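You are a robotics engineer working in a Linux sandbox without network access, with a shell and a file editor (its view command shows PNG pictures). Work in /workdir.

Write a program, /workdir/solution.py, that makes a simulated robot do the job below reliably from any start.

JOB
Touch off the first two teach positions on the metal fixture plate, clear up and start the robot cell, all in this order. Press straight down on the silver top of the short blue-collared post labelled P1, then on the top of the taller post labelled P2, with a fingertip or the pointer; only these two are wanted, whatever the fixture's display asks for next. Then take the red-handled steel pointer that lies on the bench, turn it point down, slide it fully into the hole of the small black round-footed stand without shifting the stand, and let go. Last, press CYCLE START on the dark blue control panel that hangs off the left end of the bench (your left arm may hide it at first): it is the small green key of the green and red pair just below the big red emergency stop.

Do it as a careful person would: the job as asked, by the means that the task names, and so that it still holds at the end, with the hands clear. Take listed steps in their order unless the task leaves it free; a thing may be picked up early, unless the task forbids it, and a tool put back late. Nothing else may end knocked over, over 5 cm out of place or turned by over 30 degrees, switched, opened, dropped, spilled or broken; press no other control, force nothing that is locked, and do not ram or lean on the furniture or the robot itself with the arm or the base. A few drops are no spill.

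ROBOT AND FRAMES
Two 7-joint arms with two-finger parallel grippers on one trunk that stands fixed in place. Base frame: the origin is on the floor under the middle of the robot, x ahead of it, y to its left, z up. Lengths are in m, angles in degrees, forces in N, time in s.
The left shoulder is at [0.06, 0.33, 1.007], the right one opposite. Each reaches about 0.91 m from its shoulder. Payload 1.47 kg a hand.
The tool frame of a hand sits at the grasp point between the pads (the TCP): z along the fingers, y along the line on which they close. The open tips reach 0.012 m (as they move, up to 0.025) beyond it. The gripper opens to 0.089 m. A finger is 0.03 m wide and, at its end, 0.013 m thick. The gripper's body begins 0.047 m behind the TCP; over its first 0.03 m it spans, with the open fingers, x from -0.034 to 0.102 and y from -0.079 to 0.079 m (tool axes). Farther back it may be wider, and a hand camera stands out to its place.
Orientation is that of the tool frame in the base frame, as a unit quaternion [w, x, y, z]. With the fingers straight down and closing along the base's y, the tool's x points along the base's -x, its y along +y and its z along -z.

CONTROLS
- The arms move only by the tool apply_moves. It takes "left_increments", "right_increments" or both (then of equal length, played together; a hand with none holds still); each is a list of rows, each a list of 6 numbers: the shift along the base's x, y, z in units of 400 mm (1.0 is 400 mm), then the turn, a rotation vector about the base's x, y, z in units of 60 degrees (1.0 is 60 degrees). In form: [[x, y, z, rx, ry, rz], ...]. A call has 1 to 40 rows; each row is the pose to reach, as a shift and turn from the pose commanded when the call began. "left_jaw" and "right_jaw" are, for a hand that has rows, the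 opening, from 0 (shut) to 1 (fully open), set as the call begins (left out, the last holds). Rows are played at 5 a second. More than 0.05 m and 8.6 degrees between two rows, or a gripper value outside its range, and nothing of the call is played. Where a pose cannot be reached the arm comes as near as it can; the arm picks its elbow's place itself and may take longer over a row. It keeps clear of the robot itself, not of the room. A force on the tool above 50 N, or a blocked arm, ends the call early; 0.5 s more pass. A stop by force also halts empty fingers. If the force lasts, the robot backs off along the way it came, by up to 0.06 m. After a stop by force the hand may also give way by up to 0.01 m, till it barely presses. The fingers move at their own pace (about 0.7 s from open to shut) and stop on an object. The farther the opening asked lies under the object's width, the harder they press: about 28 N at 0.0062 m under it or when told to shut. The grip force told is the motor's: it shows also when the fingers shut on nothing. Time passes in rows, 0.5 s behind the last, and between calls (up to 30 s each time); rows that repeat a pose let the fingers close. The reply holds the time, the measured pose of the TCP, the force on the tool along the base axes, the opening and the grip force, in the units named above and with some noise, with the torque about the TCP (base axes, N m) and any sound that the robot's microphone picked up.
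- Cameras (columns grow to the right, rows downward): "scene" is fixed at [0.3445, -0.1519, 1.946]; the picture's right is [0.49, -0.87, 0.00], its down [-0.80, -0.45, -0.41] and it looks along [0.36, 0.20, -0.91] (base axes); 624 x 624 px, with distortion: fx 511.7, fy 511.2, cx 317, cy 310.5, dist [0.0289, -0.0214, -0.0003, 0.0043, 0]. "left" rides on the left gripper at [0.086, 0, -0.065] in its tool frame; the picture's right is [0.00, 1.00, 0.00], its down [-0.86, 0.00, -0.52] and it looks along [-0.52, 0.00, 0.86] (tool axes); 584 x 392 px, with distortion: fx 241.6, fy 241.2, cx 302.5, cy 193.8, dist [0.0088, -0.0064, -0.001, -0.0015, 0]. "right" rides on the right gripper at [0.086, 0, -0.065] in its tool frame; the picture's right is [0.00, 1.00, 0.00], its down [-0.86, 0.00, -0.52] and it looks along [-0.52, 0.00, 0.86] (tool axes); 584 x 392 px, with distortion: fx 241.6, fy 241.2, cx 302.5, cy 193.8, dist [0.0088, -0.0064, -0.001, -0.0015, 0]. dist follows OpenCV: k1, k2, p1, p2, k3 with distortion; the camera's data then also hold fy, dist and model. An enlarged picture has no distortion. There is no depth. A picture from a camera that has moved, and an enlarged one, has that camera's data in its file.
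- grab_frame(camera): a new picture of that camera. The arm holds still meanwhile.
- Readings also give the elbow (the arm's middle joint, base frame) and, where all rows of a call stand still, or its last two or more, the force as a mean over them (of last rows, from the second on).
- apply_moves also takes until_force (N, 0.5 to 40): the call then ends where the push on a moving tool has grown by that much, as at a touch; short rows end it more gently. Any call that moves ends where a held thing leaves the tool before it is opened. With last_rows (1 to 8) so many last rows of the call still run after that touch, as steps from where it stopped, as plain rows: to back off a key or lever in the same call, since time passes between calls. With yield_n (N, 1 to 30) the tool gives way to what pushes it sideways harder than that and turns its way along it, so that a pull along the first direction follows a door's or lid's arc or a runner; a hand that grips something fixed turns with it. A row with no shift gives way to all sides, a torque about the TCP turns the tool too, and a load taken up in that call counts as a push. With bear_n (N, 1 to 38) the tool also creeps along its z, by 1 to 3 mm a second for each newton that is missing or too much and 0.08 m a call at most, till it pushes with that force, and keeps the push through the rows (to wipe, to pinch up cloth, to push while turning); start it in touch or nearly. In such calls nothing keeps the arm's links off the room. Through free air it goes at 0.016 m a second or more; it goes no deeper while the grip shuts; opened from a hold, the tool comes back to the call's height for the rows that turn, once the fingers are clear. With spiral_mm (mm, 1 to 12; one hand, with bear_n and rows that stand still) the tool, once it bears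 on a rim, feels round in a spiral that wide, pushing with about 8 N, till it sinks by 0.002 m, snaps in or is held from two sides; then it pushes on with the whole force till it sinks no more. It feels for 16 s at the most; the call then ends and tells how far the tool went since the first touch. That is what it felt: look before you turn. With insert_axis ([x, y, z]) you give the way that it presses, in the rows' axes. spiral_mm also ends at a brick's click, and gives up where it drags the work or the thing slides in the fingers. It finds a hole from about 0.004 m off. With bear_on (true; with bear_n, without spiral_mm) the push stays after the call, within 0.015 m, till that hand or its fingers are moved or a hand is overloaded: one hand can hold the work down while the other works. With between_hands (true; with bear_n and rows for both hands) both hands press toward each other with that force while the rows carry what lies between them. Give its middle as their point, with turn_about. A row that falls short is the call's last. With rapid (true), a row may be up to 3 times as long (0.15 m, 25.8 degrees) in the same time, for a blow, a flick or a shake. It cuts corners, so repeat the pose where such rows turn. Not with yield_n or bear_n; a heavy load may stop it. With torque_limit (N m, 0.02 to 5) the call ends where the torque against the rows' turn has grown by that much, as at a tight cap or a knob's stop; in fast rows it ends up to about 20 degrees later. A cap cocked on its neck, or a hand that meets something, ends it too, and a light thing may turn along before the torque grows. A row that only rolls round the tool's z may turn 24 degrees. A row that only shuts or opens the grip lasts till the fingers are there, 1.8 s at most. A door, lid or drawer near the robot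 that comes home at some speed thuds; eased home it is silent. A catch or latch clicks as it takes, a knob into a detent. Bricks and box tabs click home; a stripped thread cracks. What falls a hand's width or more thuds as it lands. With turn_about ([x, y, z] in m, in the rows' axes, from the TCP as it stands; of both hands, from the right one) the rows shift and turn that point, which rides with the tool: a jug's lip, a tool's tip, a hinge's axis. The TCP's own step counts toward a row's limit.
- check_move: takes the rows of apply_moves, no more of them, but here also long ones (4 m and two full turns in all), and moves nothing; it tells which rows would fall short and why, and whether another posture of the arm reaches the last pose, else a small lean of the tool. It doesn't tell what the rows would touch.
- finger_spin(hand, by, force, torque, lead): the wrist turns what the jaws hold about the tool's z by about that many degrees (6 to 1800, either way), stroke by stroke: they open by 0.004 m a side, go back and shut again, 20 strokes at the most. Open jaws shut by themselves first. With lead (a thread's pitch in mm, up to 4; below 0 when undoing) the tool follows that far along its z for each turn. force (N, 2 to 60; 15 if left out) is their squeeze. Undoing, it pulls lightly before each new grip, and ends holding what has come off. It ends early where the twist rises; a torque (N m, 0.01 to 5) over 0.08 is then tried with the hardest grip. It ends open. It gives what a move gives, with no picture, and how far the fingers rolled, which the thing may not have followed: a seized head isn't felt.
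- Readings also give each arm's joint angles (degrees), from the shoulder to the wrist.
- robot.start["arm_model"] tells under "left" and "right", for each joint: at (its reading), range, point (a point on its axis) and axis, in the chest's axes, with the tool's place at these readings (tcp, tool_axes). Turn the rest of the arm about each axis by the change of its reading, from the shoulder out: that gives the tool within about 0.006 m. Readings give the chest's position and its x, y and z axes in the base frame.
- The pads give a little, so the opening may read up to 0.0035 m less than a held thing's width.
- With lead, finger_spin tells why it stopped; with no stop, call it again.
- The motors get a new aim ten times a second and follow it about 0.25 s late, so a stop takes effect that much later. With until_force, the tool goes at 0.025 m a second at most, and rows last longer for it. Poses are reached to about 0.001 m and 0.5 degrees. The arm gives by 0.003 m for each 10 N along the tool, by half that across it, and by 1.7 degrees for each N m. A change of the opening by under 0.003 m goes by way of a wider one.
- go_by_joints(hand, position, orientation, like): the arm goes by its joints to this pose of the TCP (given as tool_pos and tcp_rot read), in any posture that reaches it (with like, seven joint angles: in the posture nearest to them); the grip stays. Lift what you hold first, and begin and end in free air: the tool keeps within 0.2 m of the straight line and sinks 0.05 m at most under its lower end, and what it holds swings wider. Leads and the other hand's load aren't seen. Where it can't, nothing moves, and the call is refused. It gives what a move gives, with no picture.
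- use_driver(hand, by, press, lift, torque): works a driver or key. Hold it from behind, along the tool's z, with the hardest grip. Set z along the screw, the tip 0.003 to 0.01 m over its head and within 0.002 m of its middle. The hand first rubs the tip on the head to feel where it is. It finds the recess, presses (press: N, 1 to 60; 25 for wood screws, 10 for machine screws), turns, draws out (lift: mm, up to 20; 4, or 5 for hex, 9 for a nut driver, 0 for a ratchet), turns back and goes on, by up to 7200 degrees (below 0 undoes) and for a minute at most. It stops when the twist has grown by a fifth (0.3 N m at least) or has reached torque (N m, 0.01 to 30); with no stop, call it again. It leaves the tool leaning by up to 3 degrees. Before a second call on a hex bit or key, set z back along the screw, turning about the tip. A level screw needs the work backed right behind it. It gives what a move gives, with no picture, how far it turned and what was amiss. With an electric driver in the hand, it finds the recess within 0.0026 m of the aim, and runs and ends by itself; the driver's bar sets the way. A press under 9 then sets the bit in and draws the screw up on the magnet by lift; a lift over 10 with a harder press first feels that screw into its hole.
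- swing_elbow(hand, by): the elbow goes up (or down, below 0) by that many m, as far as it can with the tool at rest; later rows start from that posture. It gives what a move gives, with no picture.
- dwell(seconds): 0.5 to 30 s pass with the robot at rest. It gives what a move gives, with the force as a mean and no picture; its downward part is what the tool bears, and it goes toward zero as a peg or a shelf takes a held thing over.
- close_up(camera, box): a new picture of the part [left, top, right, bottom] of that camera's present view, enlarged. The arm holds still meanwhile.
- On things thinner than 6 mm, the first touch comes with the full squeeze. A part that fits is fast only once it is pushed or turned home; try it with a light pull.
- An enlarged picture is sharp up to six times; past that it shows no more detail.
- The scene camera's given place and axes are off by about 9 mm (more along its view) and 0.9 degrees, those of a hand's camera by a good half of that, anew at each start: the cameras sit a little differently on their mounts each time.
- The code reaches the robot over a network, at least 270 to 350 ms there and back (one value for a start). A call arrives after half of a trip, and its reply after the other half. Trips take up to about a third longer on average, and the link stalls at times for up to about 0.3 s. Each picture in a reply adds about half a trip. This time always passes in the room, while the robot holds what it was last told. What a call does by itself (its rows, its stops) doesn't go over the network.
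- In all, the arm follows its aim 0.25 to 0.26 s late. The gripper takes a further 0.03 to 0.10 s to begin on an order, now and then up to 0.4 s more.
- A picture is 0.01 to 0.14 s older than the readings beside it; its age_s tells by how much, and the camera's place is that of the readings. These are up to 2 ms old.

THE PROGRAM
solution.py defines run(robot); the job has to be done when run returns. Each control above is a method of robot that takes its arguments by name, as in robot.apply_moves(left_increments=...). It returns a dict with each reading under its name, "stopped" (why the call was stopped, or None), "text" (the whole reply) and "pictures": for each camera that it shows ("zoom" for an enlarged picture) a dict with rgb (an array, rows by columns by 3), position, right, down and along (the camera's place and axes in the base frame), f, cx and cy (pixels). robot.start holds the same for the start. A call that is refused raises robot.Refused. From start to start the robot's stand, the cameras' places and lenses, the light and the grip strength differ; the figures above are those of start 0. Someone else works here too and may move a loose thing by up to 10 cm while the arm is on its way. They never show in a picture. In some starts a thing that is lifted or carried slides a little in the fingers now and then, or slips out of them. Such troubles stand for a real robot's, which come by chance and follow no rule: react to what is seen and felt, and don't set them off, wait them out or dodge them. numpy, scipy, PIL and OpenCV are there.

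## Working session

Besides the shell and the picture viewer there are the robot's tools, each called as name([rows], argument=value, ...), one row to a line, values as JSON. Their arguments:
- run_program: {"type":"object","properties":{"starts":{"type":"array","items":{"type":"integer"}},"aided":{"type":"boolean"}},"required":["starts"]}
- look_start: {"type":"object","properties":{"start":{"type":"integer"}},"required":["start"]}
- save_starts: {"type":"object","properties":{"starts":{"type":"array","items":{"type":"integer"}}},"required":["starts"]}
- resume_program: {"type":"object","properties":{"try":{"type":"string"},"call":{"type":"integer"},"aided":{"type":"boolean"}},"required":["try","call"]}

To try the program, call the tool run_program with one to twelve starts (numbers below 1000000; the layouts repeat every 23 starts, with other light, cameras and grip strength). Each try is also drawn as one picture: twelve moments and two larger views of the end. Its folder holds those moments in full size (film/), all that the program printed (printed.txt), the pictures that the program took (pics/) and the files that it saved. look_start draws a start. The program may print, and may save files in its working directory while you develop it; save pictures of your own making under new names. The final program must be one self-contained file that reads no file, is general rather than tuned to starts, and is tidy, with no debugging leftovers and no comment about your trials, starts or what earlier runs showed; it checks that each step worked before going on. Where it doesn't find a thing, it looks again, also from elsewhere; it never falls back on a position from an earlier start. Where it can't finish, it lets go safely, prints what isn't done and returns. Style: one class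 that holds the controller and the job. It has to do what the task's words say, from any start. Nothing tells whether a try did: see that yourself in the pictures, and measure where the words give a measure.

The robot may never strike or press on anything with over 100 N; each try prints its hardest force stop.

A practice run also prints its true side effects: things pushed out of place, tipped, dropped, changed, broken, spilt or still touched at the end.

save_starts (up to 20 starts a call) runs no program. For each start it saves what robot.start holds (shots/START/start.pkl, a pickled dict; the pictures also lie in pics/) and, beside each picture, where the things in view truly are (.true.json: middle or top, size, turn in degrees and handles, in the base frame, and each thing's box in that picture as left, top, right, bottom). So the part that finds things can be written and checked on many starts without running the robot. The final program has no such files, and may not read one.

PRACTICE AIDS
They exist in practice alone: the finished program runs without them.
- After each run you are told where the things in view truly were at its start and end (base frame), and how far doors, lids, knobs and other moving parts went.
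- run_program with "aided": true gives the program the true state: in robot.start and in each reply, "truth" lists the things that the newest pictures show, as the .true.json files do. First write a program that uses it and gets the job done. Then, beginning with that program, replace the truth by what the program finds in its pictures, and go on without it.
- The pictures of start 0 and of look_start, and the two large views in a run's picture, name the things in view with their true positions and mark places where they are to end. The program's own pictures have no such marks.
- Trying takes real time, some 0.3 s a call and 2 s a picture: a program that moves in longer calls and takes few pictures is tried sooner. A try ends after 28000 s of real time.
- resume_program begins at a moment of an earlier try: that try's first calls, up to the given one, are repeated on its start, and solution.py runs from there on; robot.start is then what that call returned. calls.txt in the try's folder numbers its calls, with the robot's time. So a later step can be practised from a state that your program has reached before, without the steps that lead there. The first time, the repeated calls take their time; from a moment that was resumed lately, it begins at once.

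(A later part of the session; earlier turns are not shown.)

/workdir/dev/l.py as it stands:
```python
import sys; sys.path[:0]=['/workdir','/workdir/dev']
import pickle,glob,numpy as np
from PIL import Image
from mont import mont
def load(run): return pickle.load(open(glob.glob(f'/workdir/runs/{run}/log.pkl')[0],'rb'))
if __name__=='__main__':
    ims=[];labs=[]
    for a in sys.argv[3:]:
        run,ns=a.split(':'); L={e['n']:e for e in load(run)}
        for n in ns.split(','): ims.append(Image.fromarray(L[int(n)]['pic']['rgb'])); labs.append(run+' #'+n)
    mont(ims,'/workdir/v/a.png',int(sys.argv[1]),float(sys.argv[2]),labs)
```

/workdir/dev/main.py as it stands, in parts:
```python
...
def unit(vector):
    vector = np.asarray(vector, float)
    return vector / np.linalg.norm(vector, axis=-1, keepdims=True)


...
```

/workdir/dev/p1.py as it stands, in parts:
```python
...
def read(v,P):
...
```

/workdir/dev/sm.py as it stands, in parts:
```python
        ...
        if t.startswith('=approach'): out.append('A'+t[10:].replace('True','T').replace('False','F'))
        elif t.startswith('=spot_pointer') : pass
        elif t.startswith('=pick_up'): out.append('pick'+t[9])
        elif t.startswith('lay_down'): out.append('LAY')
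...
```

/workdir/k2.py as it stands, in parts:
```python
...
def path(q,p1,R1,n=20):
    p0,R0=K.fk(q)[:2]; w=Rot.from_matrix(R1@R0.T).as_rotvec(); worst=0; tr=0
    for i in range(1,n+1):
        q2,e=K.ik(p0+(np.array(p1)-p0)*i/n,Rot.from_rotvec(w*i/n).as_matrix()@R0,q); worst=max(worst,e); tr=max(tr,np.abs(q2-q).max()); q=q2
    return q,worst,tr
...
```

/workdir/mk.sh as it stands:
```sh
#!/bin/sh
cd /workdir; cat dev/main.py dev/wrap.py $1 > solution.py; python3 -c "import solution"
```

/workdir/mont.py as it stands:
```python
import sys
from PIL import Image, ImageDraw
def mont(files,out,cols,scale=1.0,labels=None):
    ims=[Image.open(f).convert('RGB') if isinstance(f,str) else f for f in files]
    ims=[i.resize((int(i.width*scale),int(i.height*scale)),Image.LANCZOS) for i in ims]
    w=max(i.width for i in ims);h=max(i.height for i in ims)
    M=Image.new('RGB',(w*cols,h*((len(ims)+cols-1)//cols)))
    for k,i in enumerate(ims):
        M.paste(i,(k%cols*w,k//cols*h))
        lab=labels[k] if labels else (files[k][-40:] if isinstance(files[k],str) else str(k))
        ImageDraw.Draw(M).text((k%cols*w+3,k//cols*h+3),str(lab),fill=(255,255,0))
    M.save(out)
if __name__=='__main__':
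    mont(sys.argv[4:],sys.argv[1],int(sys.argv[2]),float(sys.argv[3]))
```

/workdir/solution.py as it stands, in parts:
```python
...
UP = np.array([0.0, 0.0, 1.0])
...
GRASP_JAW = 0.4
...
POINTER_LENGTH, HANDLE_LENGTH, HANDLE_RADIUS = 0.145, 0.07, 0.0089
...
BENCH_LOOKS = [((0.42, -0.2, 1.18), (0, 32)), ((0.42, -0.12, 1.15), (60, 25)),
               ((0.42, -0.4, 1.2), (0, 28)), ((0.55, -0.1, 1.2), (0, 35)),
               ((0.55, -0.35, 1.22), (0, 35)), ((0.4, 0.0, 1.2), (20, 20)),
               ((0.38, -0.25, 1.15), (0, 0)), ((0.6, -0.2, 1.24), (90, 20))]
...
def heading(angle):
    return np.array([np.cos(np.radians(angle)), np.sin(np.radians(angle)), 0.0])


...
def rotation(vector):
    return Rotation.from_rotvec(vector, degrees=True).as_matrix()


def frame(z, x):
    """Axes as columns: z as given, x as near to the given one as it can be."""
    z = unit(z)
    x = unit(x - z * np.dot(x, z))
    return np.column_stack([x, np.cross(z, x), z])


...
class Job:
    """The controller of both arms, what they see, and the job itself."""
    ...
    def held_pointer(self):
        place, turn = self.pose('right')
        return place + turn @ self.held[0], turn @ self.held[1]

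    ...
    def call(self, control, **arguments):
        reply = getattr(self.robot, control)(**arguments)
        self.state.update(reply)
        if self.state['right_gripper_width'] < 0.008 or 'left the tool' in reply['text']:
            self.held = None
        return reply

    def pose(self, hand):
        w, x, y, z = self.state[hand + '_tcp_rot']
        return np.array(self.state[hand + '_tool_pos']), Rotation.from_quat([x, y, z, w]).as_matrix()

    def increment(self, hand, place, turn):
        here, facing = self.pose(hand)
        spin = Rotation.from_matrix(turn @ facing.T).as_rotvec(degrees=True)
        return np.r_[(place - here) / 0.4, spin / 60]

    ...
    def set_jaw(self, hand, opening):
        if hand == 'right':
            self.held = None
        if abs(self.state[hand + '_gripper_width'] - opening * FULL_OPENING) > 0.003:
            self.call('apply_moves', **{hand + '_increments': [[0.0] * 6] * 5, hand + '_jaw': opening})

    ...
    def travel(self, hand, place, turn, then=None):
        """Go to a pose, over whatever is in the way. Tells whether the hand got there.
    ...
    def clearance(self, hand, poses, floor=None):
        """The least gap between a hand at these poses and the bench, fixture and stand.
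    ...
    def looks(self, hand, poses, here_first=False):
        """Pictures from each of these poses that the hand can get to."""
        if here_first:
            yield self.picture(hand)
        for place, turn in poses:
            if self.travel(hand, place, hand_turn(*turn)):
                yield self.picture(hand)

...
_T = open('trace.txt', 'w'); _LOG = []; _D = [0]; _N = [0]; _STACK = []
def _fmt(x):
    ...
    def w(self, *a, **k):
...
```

```bash
cd /workdir; cat > dev/t_inj.py <<'E'

# ---- fault injection (development only)
_rng=np.random.default_rng(SEED); _left=[0,0]
_move=Job.move; _insert=Job.insert; _init=Job.__init__
def _i(self,robot):
    global _rng
    _init(self,robot); _rng=np.random.default_rng(SEED+int(1e4*robot.start['left_tool_pos'][0])); _left[:]=[PLACINGS,DROPS]; self.drop_in=None
Job.__init__=_i
def _m(self,hand,place,turn=None,**k):
    if hand=='right' and self.held is not None and self.drop_in is not None and 'insert' in _STACK:
        self.drop_in-=1
        if self.drop_in<0:
            self.drop_in=None; w=self.increment(hand,place,self.pose(hand)[1] if turn is None else turn)*_rng.uniform(0.05,1); p,t=self.pose(hand)
            _move(self,hand,p+0.4*w[:3],rotation(60*w[3:])@t,**k); b,a=self.held_pointer() if self.held is not None else (np.zeros(3),np.zeros(3))
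            _T.write(f'INJECT drop tip {_fmt(b+.145*a)} axis {_fmt(a)}\n')
            self.call('apply_moves',right_increments=[[0.]*6]*2,right_jaw=0.3); self.call('apply_moves',right_increments=[[0.]*6]*4,right_jaw=0)
            if self.held is None: return dict(self.state,stopped='left the tool')
    return _move(self,hand,place,turn,**k)
Job.move=_m
def _ins(self):
    if _left[0]>0:
        _left[0]-=1; home=self.tops[0]+np.array([-0.165,0,0]); home[2]=self.bench; butt,axis=self.held
        for _ in range(200):
            spot=home+_rng.uniform(0.04,0.13)*heading(_rng.uniform(0,360)); az=_rng.uniform(-20,180)
            turn=frame(heading(az),-UP)@frame(axis,np.array([0.,0,1])).T; place=spot+HANDLE_RADIUS*UP-turn@(butt+.0725*axis)
            ends=[spot+k*.0725*heading(az) for k in(-1,1)]
            if min(e[0] for e in ends)<self.tops[0][0]-0.325: continue
            if self.clearance('right',[(place+h*UP,turn) for h in(0.008,0.02,0.04)])>0.004 and self.travel('right',place+0.04*UP,turn,then=place): break
            if self.held is None: return
        _T.write(f'INJECT place {_fmt(spot)} az {az:.0f}\n')
        _move(self,'right',place-0.006*UP,turn,step=0.003,until_force=3); self.set_jaw('right',GRASP_JAW); _move(self,'right',place+0.1*UP)
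        next(self.looks('right',BENCH_LOOKS)); return
    if _left[1]>0: _left[1]-=1; self.drop_in=int(_rng.integers(*DROP_AT))
    return _insert(self)
Job.insert=_ins
E
cat > inj.sh <<'E'
#!/bin/sh
cd /workdir; (echo "SEED,PLACINGS,DROPS,DROP_AT=$1"; cat dev/t_inj.py) > /tmp/inj.py; ./mk.sh /tmp/inj.py; sed -i 's/for _ in range(16):/for _ in range(40):/' solution.py
E
chmod +x inj.sh; ./inj.sh "1,5,2,(0,2)"
python3 - <<'E'
s=open('/workdir/dev/sm.py').read()
s=s.replace("        elif t.startswith('=spot_pointer') : pass\n","        elif t.startswith('INJECT'): out.append('\\n   '+re.sub(r'(\\.\\d\\d)\\d+',r'\\1',t[7:]).replace(' ',''))\n        elif t.startswith('let_go'): out.append('LETGO')\n")
open('/workdir/dev/sm.py','w').write(s)
E
```

```text
(no output)
```

run_program(starts=[12,13,14], aided=true)

```text
start 12: the program ran to its end; ended at 581 s after 382 calls; force stops 0; side effects: none; picture: runs/015_start12/film.png
truly, at the start (base frame, m): touch pad one middle [0.645, -0.24, 0.921], slid to -0.0 (shut 0.0, open 0.005); touch pad two middle [0.785, -0.25, 1.021], slid to -0.0 (shut 0.0, open 0.005); teach pointer middle [0.48, -0.243, 0.859], turned 0.0 degrees; pointer stand top [0.65, -0.1, 0.854], turned -90.0 degrees; fixture key middle [0.587, -0.34, 0.941], turned -3.0 degrees; fixture key switch middle [0.601, -0.34, 0.941], turned to 90.0 degrees (shut 0.0, open 90.0); plain spare fixture key middle [0.571, -0.339, 0.909], turned to 0.0 degrees (shut 0.0, open 80.0)
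truly, at the end (base frame, m): touch pad one middle [0.645, -0.24, 0.921], slid to -0.0 (shut 0.0, open 0.005); touch pad two middle [0.785, -0.25, 1.021], slid to -0.0 (shut 0.0, open 0.005); teach pointer middle [0.652, -0.098, 0.926], turned -49.0 degrees; pointer stand top [0.65, -0.1, 0.854], turned -90.0 degrees; cycle start key middle [0.88, 0.274, 1.118], slid to -0.0 (shut 0.0, open 0.002); setup key ring middle [0.884, 0.372, 1.089], turned to 0.0 degrees (shut 0.0, open 360.0); control emergency stop middle [0.845, 0.27, 1.192], slid to 0.0 (shut 0.0, open 0.006); black spare setup key middle [0.884, 0.372, 1.07], turned to -0.0 degrees (shut 0.0, open 80.0); setup key middle [0.899, 0.365, 1.1], turned -116.0 degrees; cycle stop key middle [0.868, 0.249, 1.118], slid to -0.0 (shut 0.0, open 0.002); setup key switch middle [0.911, 0.359, 1.1], turned to -0.0 degrees (shut 0.0, open 90.0); alarm off button middle [0.888, 0.299, 1.04], slid to -0.0 (shut 0.0, open 0.004); count zero key middle [0.908, 0.331, 1.15], slid to -0.0 (shut 0.0, open 0.002); lower out button middle [0.903, 0.33, 1.04], slid to -0.0 (shut 0.0, open 0.004); reset key middle [0.905, 0.325, 1.195], slid to -0.0 (shut 0.0, open 0.002); feed stop key middle [0.92, 0.356, 1.15], slid to -0.0 (shut 0.0, open 0.002)
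truly, parts that move: touch pad one slides from 0 (shut) to 5 (open) mm: -0 at the start, -0 to 5 on the way, -0 at the end; touch pad two slides from 0 (shut) to 5 (open) mm: -0 at the start, -0 to 4.9 on the way, -0 at the end; fixture key switch turns from 0 (shut) to 90 (open) degrees: 90 at the start, 90 to 90 on the way, 90 at the end; plain spare fixture key turns from 0 (shut) to 80 (open) degrees: 0 at the start, 0 to 0 on the way, 0 at the end; control emergency stop slides from 0 (shut) to 6 (open) mm: 0 at the start, 0 to 0 on the way, 0 at the end; del key slides from 0 (shut) to 2 (open) mm: -0 at the start, -0 to -0 on the way, -0 at the end; letter u key slides from 0 (shut) to 2 (open) mm: -0 at the start, -0 to -0 on the way, -0 at the end; black spare setup key turns from 0 (shut) to 80 (open) degrees: -0 at the start, -0 to -0 on the way, -0 at the end
Done: P1 and P2 touched off, pointer in its stand, CYCLE START pressed.
calls 317 t 580.5

start 13: the program ran to its end; ended at 584 s after 363 calls; force stops 0; side effects: none; picture: runs/015_start13/film.png
truly, at the start (base frame, m): touch pad one middle [0.595, -0.29, 0.921], slid to -0.0 (shut 0.0, open 0.005); touch pad two middle [0.735, -0.3, 1.021], slid to -0.0 (shut 0.0, open 0.005); teach pointer middle [0.43, -0.293, 0.859], turned 0.0 degrees; pointer stand top [0.6, -0.15, 0.854], turned -90.0 degrees; fixture key middle [0.537, -0.39, 0.941], turned -3.0 degrees; fixture key switch middle [0.551, -0.39, 0.941], turned to 90.0 degrees (shut 0.0, open 90.0); plain spare fixture key middle [0.521, -0.389, 0.909], turned to 0.0 degrees (shut 0.0, open 80.0)
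truly, at the end (base frame, m): touch pad one middle [0.595, -0.29, 0.921], slid to -0.0 (shut 0.0, open 0.005); touch pad two middle [0.735, -0.3, 1.021], slid to -0.0 (shut 0.0, open 0.005); teach pointer middle [0.602, -0.147, 0.926], turned -37.0 degrees; pointer stand top [0.6, -0.15, 0.854], turned -90.0 degrees; cycle start key middle [0.83, 0.224, 1.118], slid to -0.0 (shut 0.0, open 0.002); setup key ring middle [0.834, 0.322, 1.089], turned to 0.0 degrees (shut 0.0, open 360.0); control emergency stop middle [0.795, 0.22, 1.192], slid to 0.0 (shut 0.0, open 0.006); black spare setup key middle [0.834, 0.322, 1.07], turned to -0.0 degrees (shut 0.0, open 80.0); setup key middle [0.849, 0.315, 1.1], turned -116.0 degrees; cycle stop key middle [0.818, 0.199, 1.118], slid to -0.0 (shut 0.0, open 0.002); setup key switch middle [0.861, 0.309, 1.1], turned to -0.0 degrees (shut 0.0, open 90.0); count zero key middle [0.858, 0.281, 1.15], slid to -0.0 (shut 0.0, open 0.002); alarm off button middle [0.838, 0.249, 1.04], slid to -0.0 (shut 0.0, open 0.004); lower out button middle [0.853, 0.28, 1.04], slid to -0.0 (shut 0.0, open 0.004); reset key middle [0.855, 0.275, 1.195], slid to -0.0 (shut 0.0, open 0.002); feed stop key middle [0.87, 0.306, 1.15], slid to -0.0 (shut 0.0, open 0.002)
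truly, parts that move: touch pad one slides from 0 (shut) to 5 (open) mm: -0 at the start, -0 to 5 on the way, -0 at the end; touch pad two slides from 0 (shut) to 5 (open) mm: -0 at the start, -0 to 5 on the way, -0 at the end; fixture key switch turns from 0 (shut) to 90 (open) degrees: 90 at the start, 90 to 90 on the way, 90 at the end; plain spare fixture key turns from 0 (shut) to 80 (open) degrees: 0 at the start, 0 to 0 on the way, 0 at the end; control emergency stop slides from 0 (shut) to 6 (open) mm: 0 at the start, 0 to 0 on the way, 0 at the end; cycle stop key slides from 0 (shut) to 2 (open) mm: -0 at the start, -0 to -0 on the way, -0 at the end; del key slides from 0 (shut) to 2 (open) mm: -0 at the start, -0 to -0 on the way, -0 at the end; = key slides from 0 (shut) to 2 (open) mm: -0 at the start, -0 to -0 on the way, -0 at the end
Done: P1 and P2 touched off, pointer in its stand, CYCLE START pressed.
calls 308 t 583.6

start 14: the program ran to its end; ended at 469 s after 292 calls; force stops 0; side effects: none; picture: runs/015_start14/film.png
truly, at the start (base frame, m): touch pad one middle [0.595, -0.24, 0.921], slid to -0.0 (shut 0.0, open 0.005); touch pad two middle [0.735, -0.25, 1.021], slid to -0.0 (shut 0.0, open 0.005); teach pointer middle [0.43, -0.243, 0.859], turned 0.0 degrees; pointer stand top [0.6, -0.1, 0.854], turned -90.0 degrees; cycle start key middle [0.83, 0.274, 1.118], slid to -0.0 (shut 0.0, open 0.002)
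truly, at the end (base frame, m): touch pad one middle [0.595, -0.24, 0.921], slid to -0.0 (shut 0.0, open 0.005); touch pad two middle [0.735, -0.25, 1.021], slid to -0.0 (shut 0.0, open 0.005); teach pointer middle [0.599, -0.103, 0.926], turned -135.0 degrees; pointer stand top [0.6, -0.1, 0.854], turned -90.0 degrees; cycle start key middle [0.83, 0.274, 1.118], slid to -0.0 (shut 0.0, open 0.002); setup key ring middle [0.834, 0.372, 1.089], turned to 0.0 degrees (shut 0.0, open 360.0); control emergency stop middle [0.795, 0.27, 1.192], slid to 0.0 (shut 0.0, open 0.006); black spare setup key middle [0.834, 0.372, 1.07], turned to -0.0 degrees (shut 0.0, open 80.0); setup key middle [0.849, 0.365, 1.1], turned -116.0 degrees; cycle stop key middle [0.818, 0.249, 1.118], slid to -0.0 (shut 0.0, open 0.002); setup key switch middle [0.861, 0.359, 1.1], turned to -0.0 degrees (shut 0.0, open 90.0); count zero key middle [0.858, 0.331, 1.15], slid to -0.0 (shut 0.0, open 0.002); alarm off button middle [0.838, 0.299, 1.04], slid to -0.0 (shut 0.0, open 0.004); lower out button middle [0.853, 0.33, 1.04], slid to -0.0 (shut 0.0, open 0.004); reset key middle [0.855, 0.325, 1.195], slid to -0.0 (shut 0.0, open 0.002); feed stop key middle [0.87, 0.356, 1.15], slid to -0.0 (shut 0.0, open 0.002)
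truly, parts that move: touch pad one slides from 0 (shut) to 5 (open) mm: -0 at the start, -0 to 5 on the way, -0 at the end; touch pad two slides from 0 (shut) to 5 (open) mm: -0 at the start, -0 to 5 on the way, -0 at the end; cycle start key slides from 0 (shut) to 2 (open) mm: -0 at the start, -0 to 1.6 on the way, -0 at the end; control emergency stop slides from 0 (shut) to 6 (open) mm: 0 at the start, 0 to 0 on the way, 0 at the end; del key slides from 0 (shut) to 2 (open) mm: -0 at the start, -0 to -0 on the way, -0 at the end; letter u key slides from 0 (shut) to 2 (open) mm: -0 at the start, -0 to -0 on the way, -0 at the end; = key slides from 0 (shut) to 2 (open) mm: -0 at the start, -0 to -0 on the way, -0 at the end; black spare setup key turns from 0 (shut) to 80 (open) degrees: -0 at the start, -0 to -0 on the way, -0 at the end
Done: P1 and P2 touched off, pointer in its stand, CYCLE START pressed.
calls 246 t 469.0
```

```bash
cd /workdir; python3 dev/sm.py 015
```

```text
015_start12 317 F6 prT prT msF A((40,1,0.038),T) pickT A((0,1,0.055),F) pickF LAY A((40,1,0.038),T) pickT 
   place[0.44,-0.28,0.84]az11 A((40,1,0.038),T) LOST#103 STOP#103 pickT A((40,1,0.038),T) pickT 
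   place[0.52,-0.30,0.84]az37 A((40,1,0.038),T) pickT 
   place[0.37,-0.22,0.84]az47 A((40,1,0.038),T) pickT 
   place[0.54,-0.14,0.84]az68 A((40,1,0.038),T) pickT 
   place[0.45,-0.17,0.84]az-9 A((40,1,0.038),T) pickT 
   droptip[0.51,-0.20,0.90]axis[0.71,0.54,-0.43] THUD#200 A((40,1,0.028),T) pickT 
   droptip[0.46,-0.30,0.88]axis[0.00,0.19,-0.98] A((-15,1,0.115),F) LOST#229 STOP#229 pickF A((0,1,0.115),F) pickF LAY A((40,1,0.038),T) pickT LOST#258 STOP#258 A((50,1,0.028),T) pickT mhT mhT hovT inT STT prT | Done:
015_start13 308 F7 prT prT A((40,1,0.038),T) pickT LOST#60 STOP#60 A((40,1,0.038),T) pickT 
   place[0.36,-0.22,0.84]az134 A((40,1,0.038),T) pickF A((30,1,0.038),T) pickT 
   place[0.40,-0.33,0.84]az83 A((40,1,0.038),T) pickT A((40,1,0.038),T) pickT 
   place[0.42,-0.18,0.84]az152 A((40,1,0.038),T) pickT 
   place[0.37,-0.36,0.84]az114 A((40,1,0.038),T) pickT 
   droptip[0.35,-0.29,0.90]axis[-0.42,0.90,-0.08] A((40,1,0.038),T) pickT LOST#206 STOP#206 A((30,1,0.05),T) pickT 
   droptip[0.35,-0.29,0.88]axis[-0.49,0.69,-0.52] A((0,1,0.055),F) pickF LAY A((40,1,0.038),T) pickT A((40,1,0.038),T) pickT mhT mhT hovT inT STT prT | Done:
015_start14 246 F7 prT prT A((40,1,0.038),T) pickT 
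   place[0.47,-0.32,0.84]az55 A((40,1,0.038),T) pickT 
   place[0.48,-0.13,0.84]az12 A((40,1,0.038),T) pickT 
   place[0.39,-0.19,0.84]az88 A((40,1,0.038),T) pickT 
   place[0.40,-0.29,0.84]az94 A((40,1,0.038),T) pickT 
   place[0.49,-0.19,0.84]az55 A((40,1,0.038),T) pickT 
   droptip[0.51,-0.11,0.90]axis[0.45,0.88,-0.12] A((0,1,0.025),F) pickF LAY A((40,1,0.038),T) pickT 
   droptip[0.42,-0.03,0.87]axis[-0.06,0.32,-0.94] A((40,1,0.05),T) pickT mhT mhT hovT inT STT prT | Done:
```

```bash
cd /workdir; cat > dev/gr.py <<'E'
"""each grasp: height, width, grip force, outcome"""
from rp import *
for pat in sys.argv[1:]:
  for r in sorted(glob.glob(f'/workdir/runs/{pat}*')):
    L=load(r.split('/')[-1]); o=[]
    for k,e in enumerate(L[:-3]):
        s=e['state']
        if e['stack'][-1:]==['pick_up'] and e['control']=='apply_moves' and s['right_gripper_width']<0.03 and L[k-1]['state']['right_gripper_width']>0.03:
            w=[round(1000*x['state']['right_gripper_width'],1) for x in L[k:k+4]]
            o.append(f"#{e['n']} z{1000*(s['right_tool_pos'][2]-.85):.0f} g{s['right_grasp_force']:.0f} w{w[0]}"+('' if min(w)>10 else ' X%d'%np.argmax(np.array(w)<10)))
    print(r[-11:],' | '.join(o))
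E
python3 dev/gr.py 015 013_start18 011_start9; sed -n '/#100 /,/#103 /p' runs/015_start12/trace.txt | cut -c1-220; python3 -c "
import sys; sys.path[:0]=['dev']
from l import load
L=load('015_start12'); print(L[102]['state']['text'][:60],L[102]['state']['stopped'])
L=load('015_start13'); print(L[59]['state']['stopped'])"
```

```text
015_start12 #68 z27 g21 w17.6 | #84 z31 g21 w17.4 | #102 z30 g21 w17.5 X1 | #113 z30 g21 w17.7 | #130 z30 g21 w17.5 | #159 z30 g20 w17.5 | #178 z30 g21 w17.3 | #196 z31 g21 w17.5 | #212 z30 g21 w18.3 | #228 z29 g21 w14.6 X1 | #240 z26 g21 w14.9 | #256 z30 g21 w17.7 X2 | #269 z29 g21 w18.1
015_start13 #57 z30 g28 w17.9 X3 | #71 z31 g28 w18.2 | #114 z30 g28 w17.7 | #134 z30 g28 w17.4 X1 | #146 z31 g28 w17.8 | #168 z30 g27 w17.7 | #189 z31 g28 w17.5 | #204 z30 g28 w17.7 X2 | #217 z31 g28 w17.9 | #232 z26 g28 w17.6 | #248 z31 g28 w17.5 X1 | #259 z30 g28 w17.9
015_start14 #59 z31 g26 w17.9 | #76 z30 g26 w18.0 | #93 z31 g26 w17.9 | #113 z30 g26 w18.1 | #132 z31 g26 w17.7 | #149 z30 g26 w17.8 | #164 z27 g26 w17.5 | #180 z30 g26 w17.7 | #197 z30 g26 w18.2
013_start18 #57 z31 g28 w18.1 X1 | #69 z31 g27 w18.0
/011_start9 #72 z30 g28 w18.1 X2 | #97 z26 g28 w17.5 X1 | #145 z26 g28 w17.9 | #161 z31 g28 w18.1
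  #100 t184 apply_moves r [0.4166, -0.294, 0.8786] F[-0.1, -0.2, 0.3] w0.0354 el1.29 j7 -16 STOP stopped in row 8 (right hand): the force on the tool changed by as muc
  #101 t186 apply_moves r [0.4159, -0.2943, 0.8805] F[0.5, 0.6, 0.3] w0.0354 el1.29 j7 -16
  #102 t188 apply_moves r [0.4159, -0.2943, 0.8805] F[0.1, 0.1, -0.7] w0.0175 el1.29 j7 -16
  #103 t190 apply_moves r [0.4166, -0.2939, 0.9291] F[-0.2, -0.3, 0.9] w0.0 el1.26 j7 -14 STOP stopped in row 7 (right hand): the held thing left the tool; the comma <left the tool>
time: 190.4
left_tool_pos: [0.5511, 0.4198, 1.1495]
left_tcp stopped in row 7 (right hand): the held thing left the tool; the commanded pose is now the measured one
stopped in row 7 (right hand): the held thing left the tool; the commanded pose is now the measured one
```

```bash
cd /workdir; cat > dev/t_slide.py <<'E'

# ---- slide injection (development only): the real grasp differs from the believed one
_CASES=[(22,0.05),(58,0.025),(30,0.018),(52,0.058),(15,0.03),(65,0.045)]; _todo=[]
_init=Job.__init__; _gp=Job.grasp_pose; _pick=Job.pick_up; _sl=Job.slide_in; _hold=Job.hold
def _i(self,robot): _init(self,robot); _todo[:]=_CASES
Job.__init__=_i
def _g(pointer,grasp): return _gp(pointer,(_todo[0][0],1,_todo[0][1]) if _todo and grasp[0] in(30,40,50) else grasp)
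Job.grasp_pose=staticmethod(_g)
def _p(self,pointer):
    r=_pick(self,pointer)
    if self.held is not None and r and _todo:
        _T.write(f'INJECT slide {_todo.pop(0)}\n'); self.held=(np.array([-0.0437,0,-0.0082]),unit([0.766,0,0.643]))
    return r
Job.pick_up=_p
def _s(self,az):
    b,a=self.held_pointer(); r=self.call('grab_frame',camera='right'); t=[t for t in r['truth'] if t['name']=='teach pointer' and 'centre' in t]
    _T.write(f'INJECT err {((b+.0725*a-t[0]["centre"])*1000).round() if t else None}\n')
    if len(_todo): return True
    return _sl(self,az)
Job.slide_in=_s
E
./mk.sh dev/t_slide.py
```

```text
(no output)
```

run_program(starts=[14], aided=true)

```text
start 14: the program ran to its end; ended at 800 s after 487 calls; force stops 0; side effects: none; picture: runs/016_start14/film.png
truly, at the start (base frame, m): touch pad one middle [0.595, -0.24, 0.921], slid to -0.0 (shut 0.0, open 0.005); touch pad two middle [0.735, -0.25, 1.021], slid to -0.0 (shut 0.0, open 0.005); teach pointer middle [0.43, -0.243, 0.859], turned 0.0 degrees; pointer stand top [0.6, -0.1, 0.854], turned -90.0 degrees; cycle start key middle [0.83, 0.274, 1.118], slid to -0.0 (shut 0.0, open 0.002)
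truly, at the end (base frame, m): touch pad one middle [0.595, -0.24, 0.921], slid to -0.0 (shut 0.0, open 0.005); touch pad two middle [0.735, -0.25, 1.021], slid to -0.0 (shut 0.0, open 0.005); teach pointer middle [0.431, -0.058, 0.859], turned -10.0 degrees; pointer stand top [0.6, -0.1, 0.854], turned -90.0 degrees; cycle start key middle [0.83, 0.274, 1.118], slid to -0.0 (shut 0.0, open 0.002); pointer stand middle [0.6, -0.1, 0.88], turned -90.0 degrees; control emergency stop middle [0.795, 0.27, 1.192], slid to 0.0 (shut 0.0, open 0.006); setup key ring middle [0.834, 0.372, 1.089], turned to 0.0 degrees (shut 0.0, open 360.0); black spare setup key middle [0.834, 0.372, 1.07], turned to -0.0 degrees (shut 0.0, open 80.0); setup key middle [0.849, 0.365, 1.1], turned -116.0 degrees; fixture key middle [0.537, -0.34, 0.941], turned -3.0 degrees; cycle stop key middle [0.818, 0.249, 1.118], slid to -0.0 (shut 0.0, open 0.002); count zero key middle [0.858, 0.331, 1.15], slid to -0.0 (shut 0.0, open 0.002); setup key switch middle [0.861, 0.359, 1.1], turned to -0.0 degrees (shut 0.0, open 90.0); fixture key switch middle [0.551, -0.34, 0.941], turned to 90.0 degrees (shut 0.0, open 90.0); reset key middle [0.855, 0.325, 1.195], slid to -0.0 (shut 0.0, open 0.002)
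truly, parts that move: touch pad one slides from 0 (shut) to 5 (open) mm: -0 at the start, -0 to 5 on the way, -0 at the end; touch pad two slides from 0 (shut) to 5 (open) mm: -0 at the start, -0 to 5 on the way, -0 at the end; cycle start key slides from 0 (shut) to 2 (open) mm: -0 at the start, -0 to -0 on the way, -0 at the end; control emergency stop slides from 0 (shut) to 6 (open) mm: 0 at the start, 0 to 0 on the way, 0 at the end; del key slides from 0 (shut) to 2 (open) mm: -0 at the start, -0 to -0 on the way, -0 at the end; letter u key slides from 0 (shut) to 2 (open) mm: -0 at the start, -0 to -0 on the way, -0 at the end; = key slides from 0 (shut) to 2 (open) mm: -0 at the start, -0 to -0 on the way, -0 at the end; black spare setup key turns from 0 (shut) to 80 (open) degrees: -0 at the start, -0 to -0 on the way, -0 at the end
Stopped: the pointer could not be brought into its stand.
Not done: put the pointer into its stand; press CYCLE START.
calls 424 t 800.0
```

```bash
cd /workdir; python3 dev/sm.py 016; ./inj.sh "2,0,3,(2,8)"
```

```text
016_start14 424 F4 prT prT A((40,1,0.038),T) pickT 
   slide(22,0.05) mhF LAY A((40,1,0.038),T) pickT 
   slide(58,0.02) mhT mhT hovT 
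   err[-0.-0.-1.] LAY A((40,1,0.038),T) pickT 
   slide(30,0.01) mhF LAY A((40,1,0.038),T) pickT 
   slide(52,0.05) mhT mhF hovF mhF LAY A((40,1,0.038),T) pickT 
   slide(15,0.03) mhT msF hovF mhT msF hovF mhT msF hovF mhT msF hovF msF mhT msF hovF LAY A((0,1,0.055),F) pickF LAY A((0,1,0.055),F) pickF LAY A((0,1,0.055),F) pickF LAY A((0,1,0.055),F) pickF LAY A((0,1,0.055),F) pickF LAY A((0,1,0.055),F) pickF LAY A((0,1,0.055),F) pickF LAY A((0,1,0.055),F) pickF LAY A((0,1,0.055),F) pickF LAY A((0,1,0.055),F) pickF LAY A((0,1,0.055),F) pickF LAY LETGO | Stopp
```

run_program(starts=[15,16,21], aided=true)

```text
start 15: the program ran to its end; ended at 196 s after 130 calls; force stops 0; side effects: none; picture: runs/017_start15/film.png
truly, at the start (base frame, m): touch pad one middle [0.595, -0.29, 0.921], slid to -0.0 (shut 0.0, open 0.005); touch pad two middle [0.735, -0.3, 1.021], slid to -0.0 (shut 0.0, open 0.005); teach pointer middle [0.43, -0.292, 0.859], turned 0.0 degrees; pointer stand top [0.6, -0.15, 0.854], turned -90.0 degrees; cycle start key middle [0.83, 0.224, 1.118], slid to -0.0 (shut 0.0, open 0.002); control emergency stop middle [0.795, 0.221, 1.192], slid to 0.0 (shut 0.0, open 0.006); letter u key middle [0.818, 0.199, 1.348], slid to -0.0 (shut 0.0, open 0.002); del key middle [0.823, 0.21, 1.297], slid to -0.0 (shut 0.0, open 0.002); = key middle [0.823, 0.21, 1.324], slid to -0.0 (shut 0.0, open 0.002); letter n key middle [0.818, 0.199, 1.372], slid to -0.0 (shut 0.0, open 0.002); cycle stop key middle [0.818, 0.199, 1.118], slid to -0.0 (shut 0.0, open 0.002); letter g key middle [0.818, 0.199, 1.396], slid to -0.0 (shut 0.0, open 0.002); fixture key middle [0.537, -0.39, 0.941], turned -3.0 degrees; letter t key middle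 [0.829, 0.222, 1.348], slid to -0.0 (shut 0.0, open 0.002); letter z key middle [0.834, 0.233, 1.324], slid to -0.0 (shut 0.0, open 0.002); letter m key middle [0.829, 0.222, 1.372], slid to -0.0 (shut 0.0, open 0.002)
truly, at the end (base frame, m): touch pad one middle [0.595, -0.29, 0.921], slid to -0.0 (shut 0.0, open 0.005); touch pad two middle [0.735, -0.3, 1.021], slid to -0.0 (shut 0.0, open 0.005); teach pointer middle [0.604, -0.151, 0.926], turned 75.0 degrees; pointer stand top [0.6, -0.15, 0.854], turned -90.0 degrees; cycle start key middle [0.83, 0.224, 1.118], slid to -0.0 (shut 0.0, open 0.002); setup key ring middle [0.834, 0.323, 1.089], turned to 0.0 degrees (shut 0.0, open 360.0); control emergency stop middle [0.795, 0.221, 1.192], slid to 0.0 (shut 0.0, open 0.006); black spare setup key middle [0.834, 0.323, 1.07], turned to -0.0 degrees (shut 0.0, open 80.0); setup key middle [0.849, 0.315, 1.1], turned -116.0 degrees; cycle stop key middle [0.818, 0.199, 1.118], slid to -0.0 (shut 0.0, open 0.002); setup key switch middle [0.861, 0.31, 1.1], turned to -0.0 degrees (shut 0.0, open 90.0); count zero key middle [0.858, 0.281, 1.15], slid to -0.0 (shut 0.0, open 0.002); alarm off button middle [0.838, 0.25, 1.04], slid to -0.0 (shut 0.0, open 0.004); lower out button middle [0.853, 0.281, 1.04], slid to -0.0 (shut 0.0, open 0.004); reset key middle [0.855, 0.275, 1.195], slid to -0.0 (shut 0.0, open 0.002); feed stop key middle [0.87, 0.307, 1.15], slid to -0.0 (shut 0.0, open 0.002)
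truly, parts that move: touch pad one slides from 0 (shut) to 5 (open) mm: -0 at the start, -0 to 5 on the way, -0 at the end; touch pad two slides from 0 (shut) to 5 (open) mm: -0 at the start, -0 to 5 on the way, -0 at the end; cycle start key slides from 0 (shut) to 2 (open) mm: -0 at the start, -0 to 1.6 on the way, -0 at the end; control emergency stop slides from 0 (shut) to 6 (open) mm: 0 at the start, 0 to 0 on the way, 0 at the end; letter u key slides from 0 (shut) to 2 (open) mm: -0 at the start, -0 to -0 on the way, -0 at the end; del key slides from 0 (shut) to 2 (open) mm: -0 at the start, -0 to -0 on the way, -0 at the end; = key slides from 0 (shut) to 2 (open) mm: -0 at the start, -0 to -0 on the way, -0 at the end; letter n key slides from 0 (shut) to 2 (open) mm: -0 at the start, -0 to -0 on the way, -0 at the end
Done: P1 and P2 touched off, pointer in its stand, CYCLE START pressed.
calls 105 t 195.7

start 16: the program ran to its end; ended at 177 s after 121 calls; force stops 0; side effects: pointer on the floor; picture: runs/017_start16/film.png
truly, at the start (base frame, m): touch pad one middle [0.595, -0.24, 0.921], slid to -0.0 (shut 0.0, open 0.005); touch pad two middle [0.735, -0.25, 1.021], slid to -0.0 (shut 0.0, open 0.005); teach pointer middle [0.43, -0.242, 0.859], turned 0.0 degrees; pointer stand top [0.6, -0.1, 0.854], turned -90.0 degrees; cycle start key middle [0.83, 0.274, 1.118], slid to -0.0 (shut 0.0, open 0.002); fixture key middle [0.537, -0.34, 0.941], turned -3.0 degrees; fixture key switch middle [0.551, -0.34, 0.941], turned to 90.0 degrees (shut 0.0, open 90.0); plain spare fixture key middle [0.521, -0.339, 0.909], turned to 0.0 degrees (shut 0.0, open 80.0); touch pad three middle [0.635, -0.34, 0.961],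 slid to -0.0 (shut 0.0, open 0.005)
truly, at the end (base frame, m): touch pad one middle [0.595, -0.24, 0.921], slid to -0.0 (shut 0.0, open 0.005); touch pad two middle [0.735, -0.25, 1.021], slid to -0.0 (shut 0.0, open 0.005); teach pointer middle [-1.321, 0.179, 0.009], turned -12.0 degrees; pointer stand top [0.6, -0.1, 0.854], turned -90.0 degrees; cycle start key middle [0.83, 0.274, 1.118], slid to -0.0 (shut 0.0, open 0.002); control emergency stop middle [0.795, 0.271, 1.192], slid to 0.0 (shut 0.0, open 0.006); touch pad four middle [0.75, -0.38, 1.071], slid to -0.0 (shut 0.0, open 0.005); setup key ring middle [0.834, 0.373, 1.089], turned to 0.0 degrees (shut 0.0, open 360.0); black spare setup key middle [0.834, 0.373, 1.07], turned to -0.0 degrees (shut 0.0, open 80.0); setup key middle [0.849, 0.365, 1.1], turned -116.0 degrees; touch pad three middle [0.635, -0.34, 0.961], slid to -0.0 (shut 0.0, open 0.005); cycle stop key middle [0.818, 0.249, 1.118], slid to -0.0 (shut 0.0, open 0.002); count zero key middle [0.858, 0.331, 1.15], slid to -0.0 (shut 0.0, open 0.002); setup key switch middle [0.861, 0.36, 1.1], turned to -0.0 degrees (shut 0.0, open 90.0); reset key middle [0.855, 0.325, 1.195], slid to -0.0 (shut 0.0, open 0.002); feed stop key middle [0.87, 0.357, 1.15], slid to -0.0 (shut 0.0, open 0.002)
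truly, parts that move: touch pad one slides from 0 (shut) to 5 (open) mm: -0 at the start, -0 to 5 on the way, -0 at the end; touch pad two slides from 0 (shut) to 5 (open) mm: -0 at the start, -0 to 5 on the way, -0 at the end; cycle start key slides from 0 (shut) to 2 (open) mm: -0 at the start, -0 to -0 on the way, -0 at the end; fixture key switch turns from 0 (shut) to 90 (open) degrees: 90 at the start, 90 to 90 on the way, 90 at the end; plain spare fixture key turns from 0 (shut) to 80 (open) degrees: 0 at the start, 0 to 0 on the way, 0 at the end; touch pad three slides from 0 (shut) to 5 (open) mm: -0 at the start, -0 to -0 on the way, -0 at the end; control emergency stop slides from 0 (shut) to 6 (open) mm: 0 at the start, 0 to 0 on the way, 0 at the end; del key slides from 0 (shut) to 2 (open) mm: -0 at the start, -0 to -0 on the way, -0 at the end
Stopped: the pointer was not found.
Not done: put the pointer into its stand; press CYCLE START.
calls 92 t 176.7

start 21: the program ran to its end; ended at 325 s after 202 calls; force stops 0; side effects: none; picture: runs/017_start21/film.png
truly, at the start (base frame, m): touch pad one middle [0.595, -0.24, 0.921], slid to -0.0 (shut 0.0, open 0.005); touch pad two middle [0.735, -0.25, 1.021], slid to -0.0 (shut 0.0, open 0.005); teach pointer middle [0.43, -0.242, 0.859], turned 0.0 degrees; pointer stand top [0.6, -0.1, 0.854], turned -90.0 degrees; cycle start key middle [0.83, 0.274, 1.118], slid to -0.0 (shut 0.0, open 0.002); fixture key middle [0.537, -0.34, 0.941], turned -3.0 degrees; fixture key switch middle [0.551, -0.34, 0.941], turned to 90.0 degrees (shut 0.0, open 90.0); plain spare fixture key middle [0.521, -0.339, 0.909], turned to 0.0 degrees (shut 0.0, open 80.0); touch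 pad three middle [0.635, -0.34, 0.961], slid to -0.0 (shut 0.0, open 0.005)
truly, at the end (base frame, m): touch pad one middle [0.595, -0.24, 0.921], slid to -0.0 (shut 0.0, open 0.005); touch pad two middle [0.735, -0.25, 1.021], slid to -0.0 (shut 0.0, open 0.005); teach pointer middle [0.604, -0.101, 0.926], turned -145.0 degrees; pointer stand top [0.6, -0.1, 0.854], turned -90.0 degrees; cycle start key middle [0.83, 0.274, 1.118], slid to -0.0 (shut 0.0, open 0.002); setup key ring middle [0.834, 0.373, 1.089], turned to 0.0 degrees (shut 0.0, open 360.0); control emergency stop middle [0.795, 0.271, 1.192], slid to 0.0 (shut 0.0, open 0.006); black spare setup key middle [0.834, 0.373, 1.07], turned to -0.0 degrees (shut 0.0, open 80.0); setup key middle [0.849, 0.365, 1.1], turned -116.0 degrees; cycle stop key middle [0.818, 0.249, 1.118], slid to -0.0 (shut 0.0, open 0.002); setup key switch middle [0.861, 0.36, 1.1], turned to -0.0 degrees (shut 0.0, open 90.0); alarm off button middle [0.838, 0.3, 1.04], slid to -0.0 (shut 0.0, open 0.004); count zero key middle [0.858, 0.331, 1.15], slid to -0.0 (shut 0.0, open 0.002); lower out button middle [0.853, 0.331, 1.04], slid to -0.0 (shut 0.0, open 0.004); reset key middle [0.855, 0.325, 1.195], slid to -0.0 (shut 0.0, open 0.002); feed stop key middle [0.87, 0.357, 1.15], slid to -0.0 (shut 0.0, open 0.002)
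truly, parts that move: touch pad one slides from 0 (shut) to 5 (open) mm: -0 at the start, -0 to 5 on the way, -0 at the end; touch pad two slides from 0 (shut) to 5 (open) mm: -0 at the start, -0 to 4.8 on the way, -0 at the end; cycle start key slides from 0 (shut) to 2 (open) mm: -0 at the start, -0 to 1.6 on the way, -0 at the end; fixture key switch turns from 0 (shut) to 90 (open) degrees: 90 at the start, 90 to 90 on the way, 90 at the end; plain spare fixture key turns from 0 (shut) to 80 (open) degrees: 0 at the start, 0 to 0 on the way, 0 at the end; touch pad three slides from 0 (shut) to 5 (open) mm: -0 at the start, -0 to -0 on the way, -0 at the end; control emergency stop slides from 0 (shut) to 6 (open) mm: 0 at the start, 0 to 0 on the way, 0 at the end; cycle stop key slides from 0 (shut) to 2 (open) mm: -0 at the start, -0 to -0 on the way, -0 at the end
Done: P1 and P2 touched off, pointer in its stand, CYCLE START pressed.
calls 167 t 324.8
```

```bash
cd /workdir; python3 dev/sm.py 017
```

```text
017_start15 105 F7 prT prT A((40,1,0.038),T) pickT mhT mhT hovT 
   droptip[0.60,-0.14,0.91]axis[0.00,-0.00,-1.0] inT STT prT | Done:
017_start16 92 F4 prT prT A((40,1,0.038),T) A((40,1,0.038),T) pickT 
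   droptip[0.53,-0.07,0.91]axis[0.00,-0.00,-1.0] THUD#65 STF LETGO | Stopp
017_start21 167 F7 prT prT A((40,1,0.038),T) pickT mhT 
   droptip[0.55,-0.07,0.92]axis[0.00,-0.00,-1.0] THUD#69 hovF STF A((0,-1,0.055),F) pickF LAY LOST#92 STOP#92 A((40,1,0.038),T) pickT LOST#109 STOP#109 A((40,1,0.05),T) pickT mhT mhT hovT 
   droptip[0.60,-0.10,0.91]axis[0.00,0.00,-1.0] inT STT prT | Done:
```

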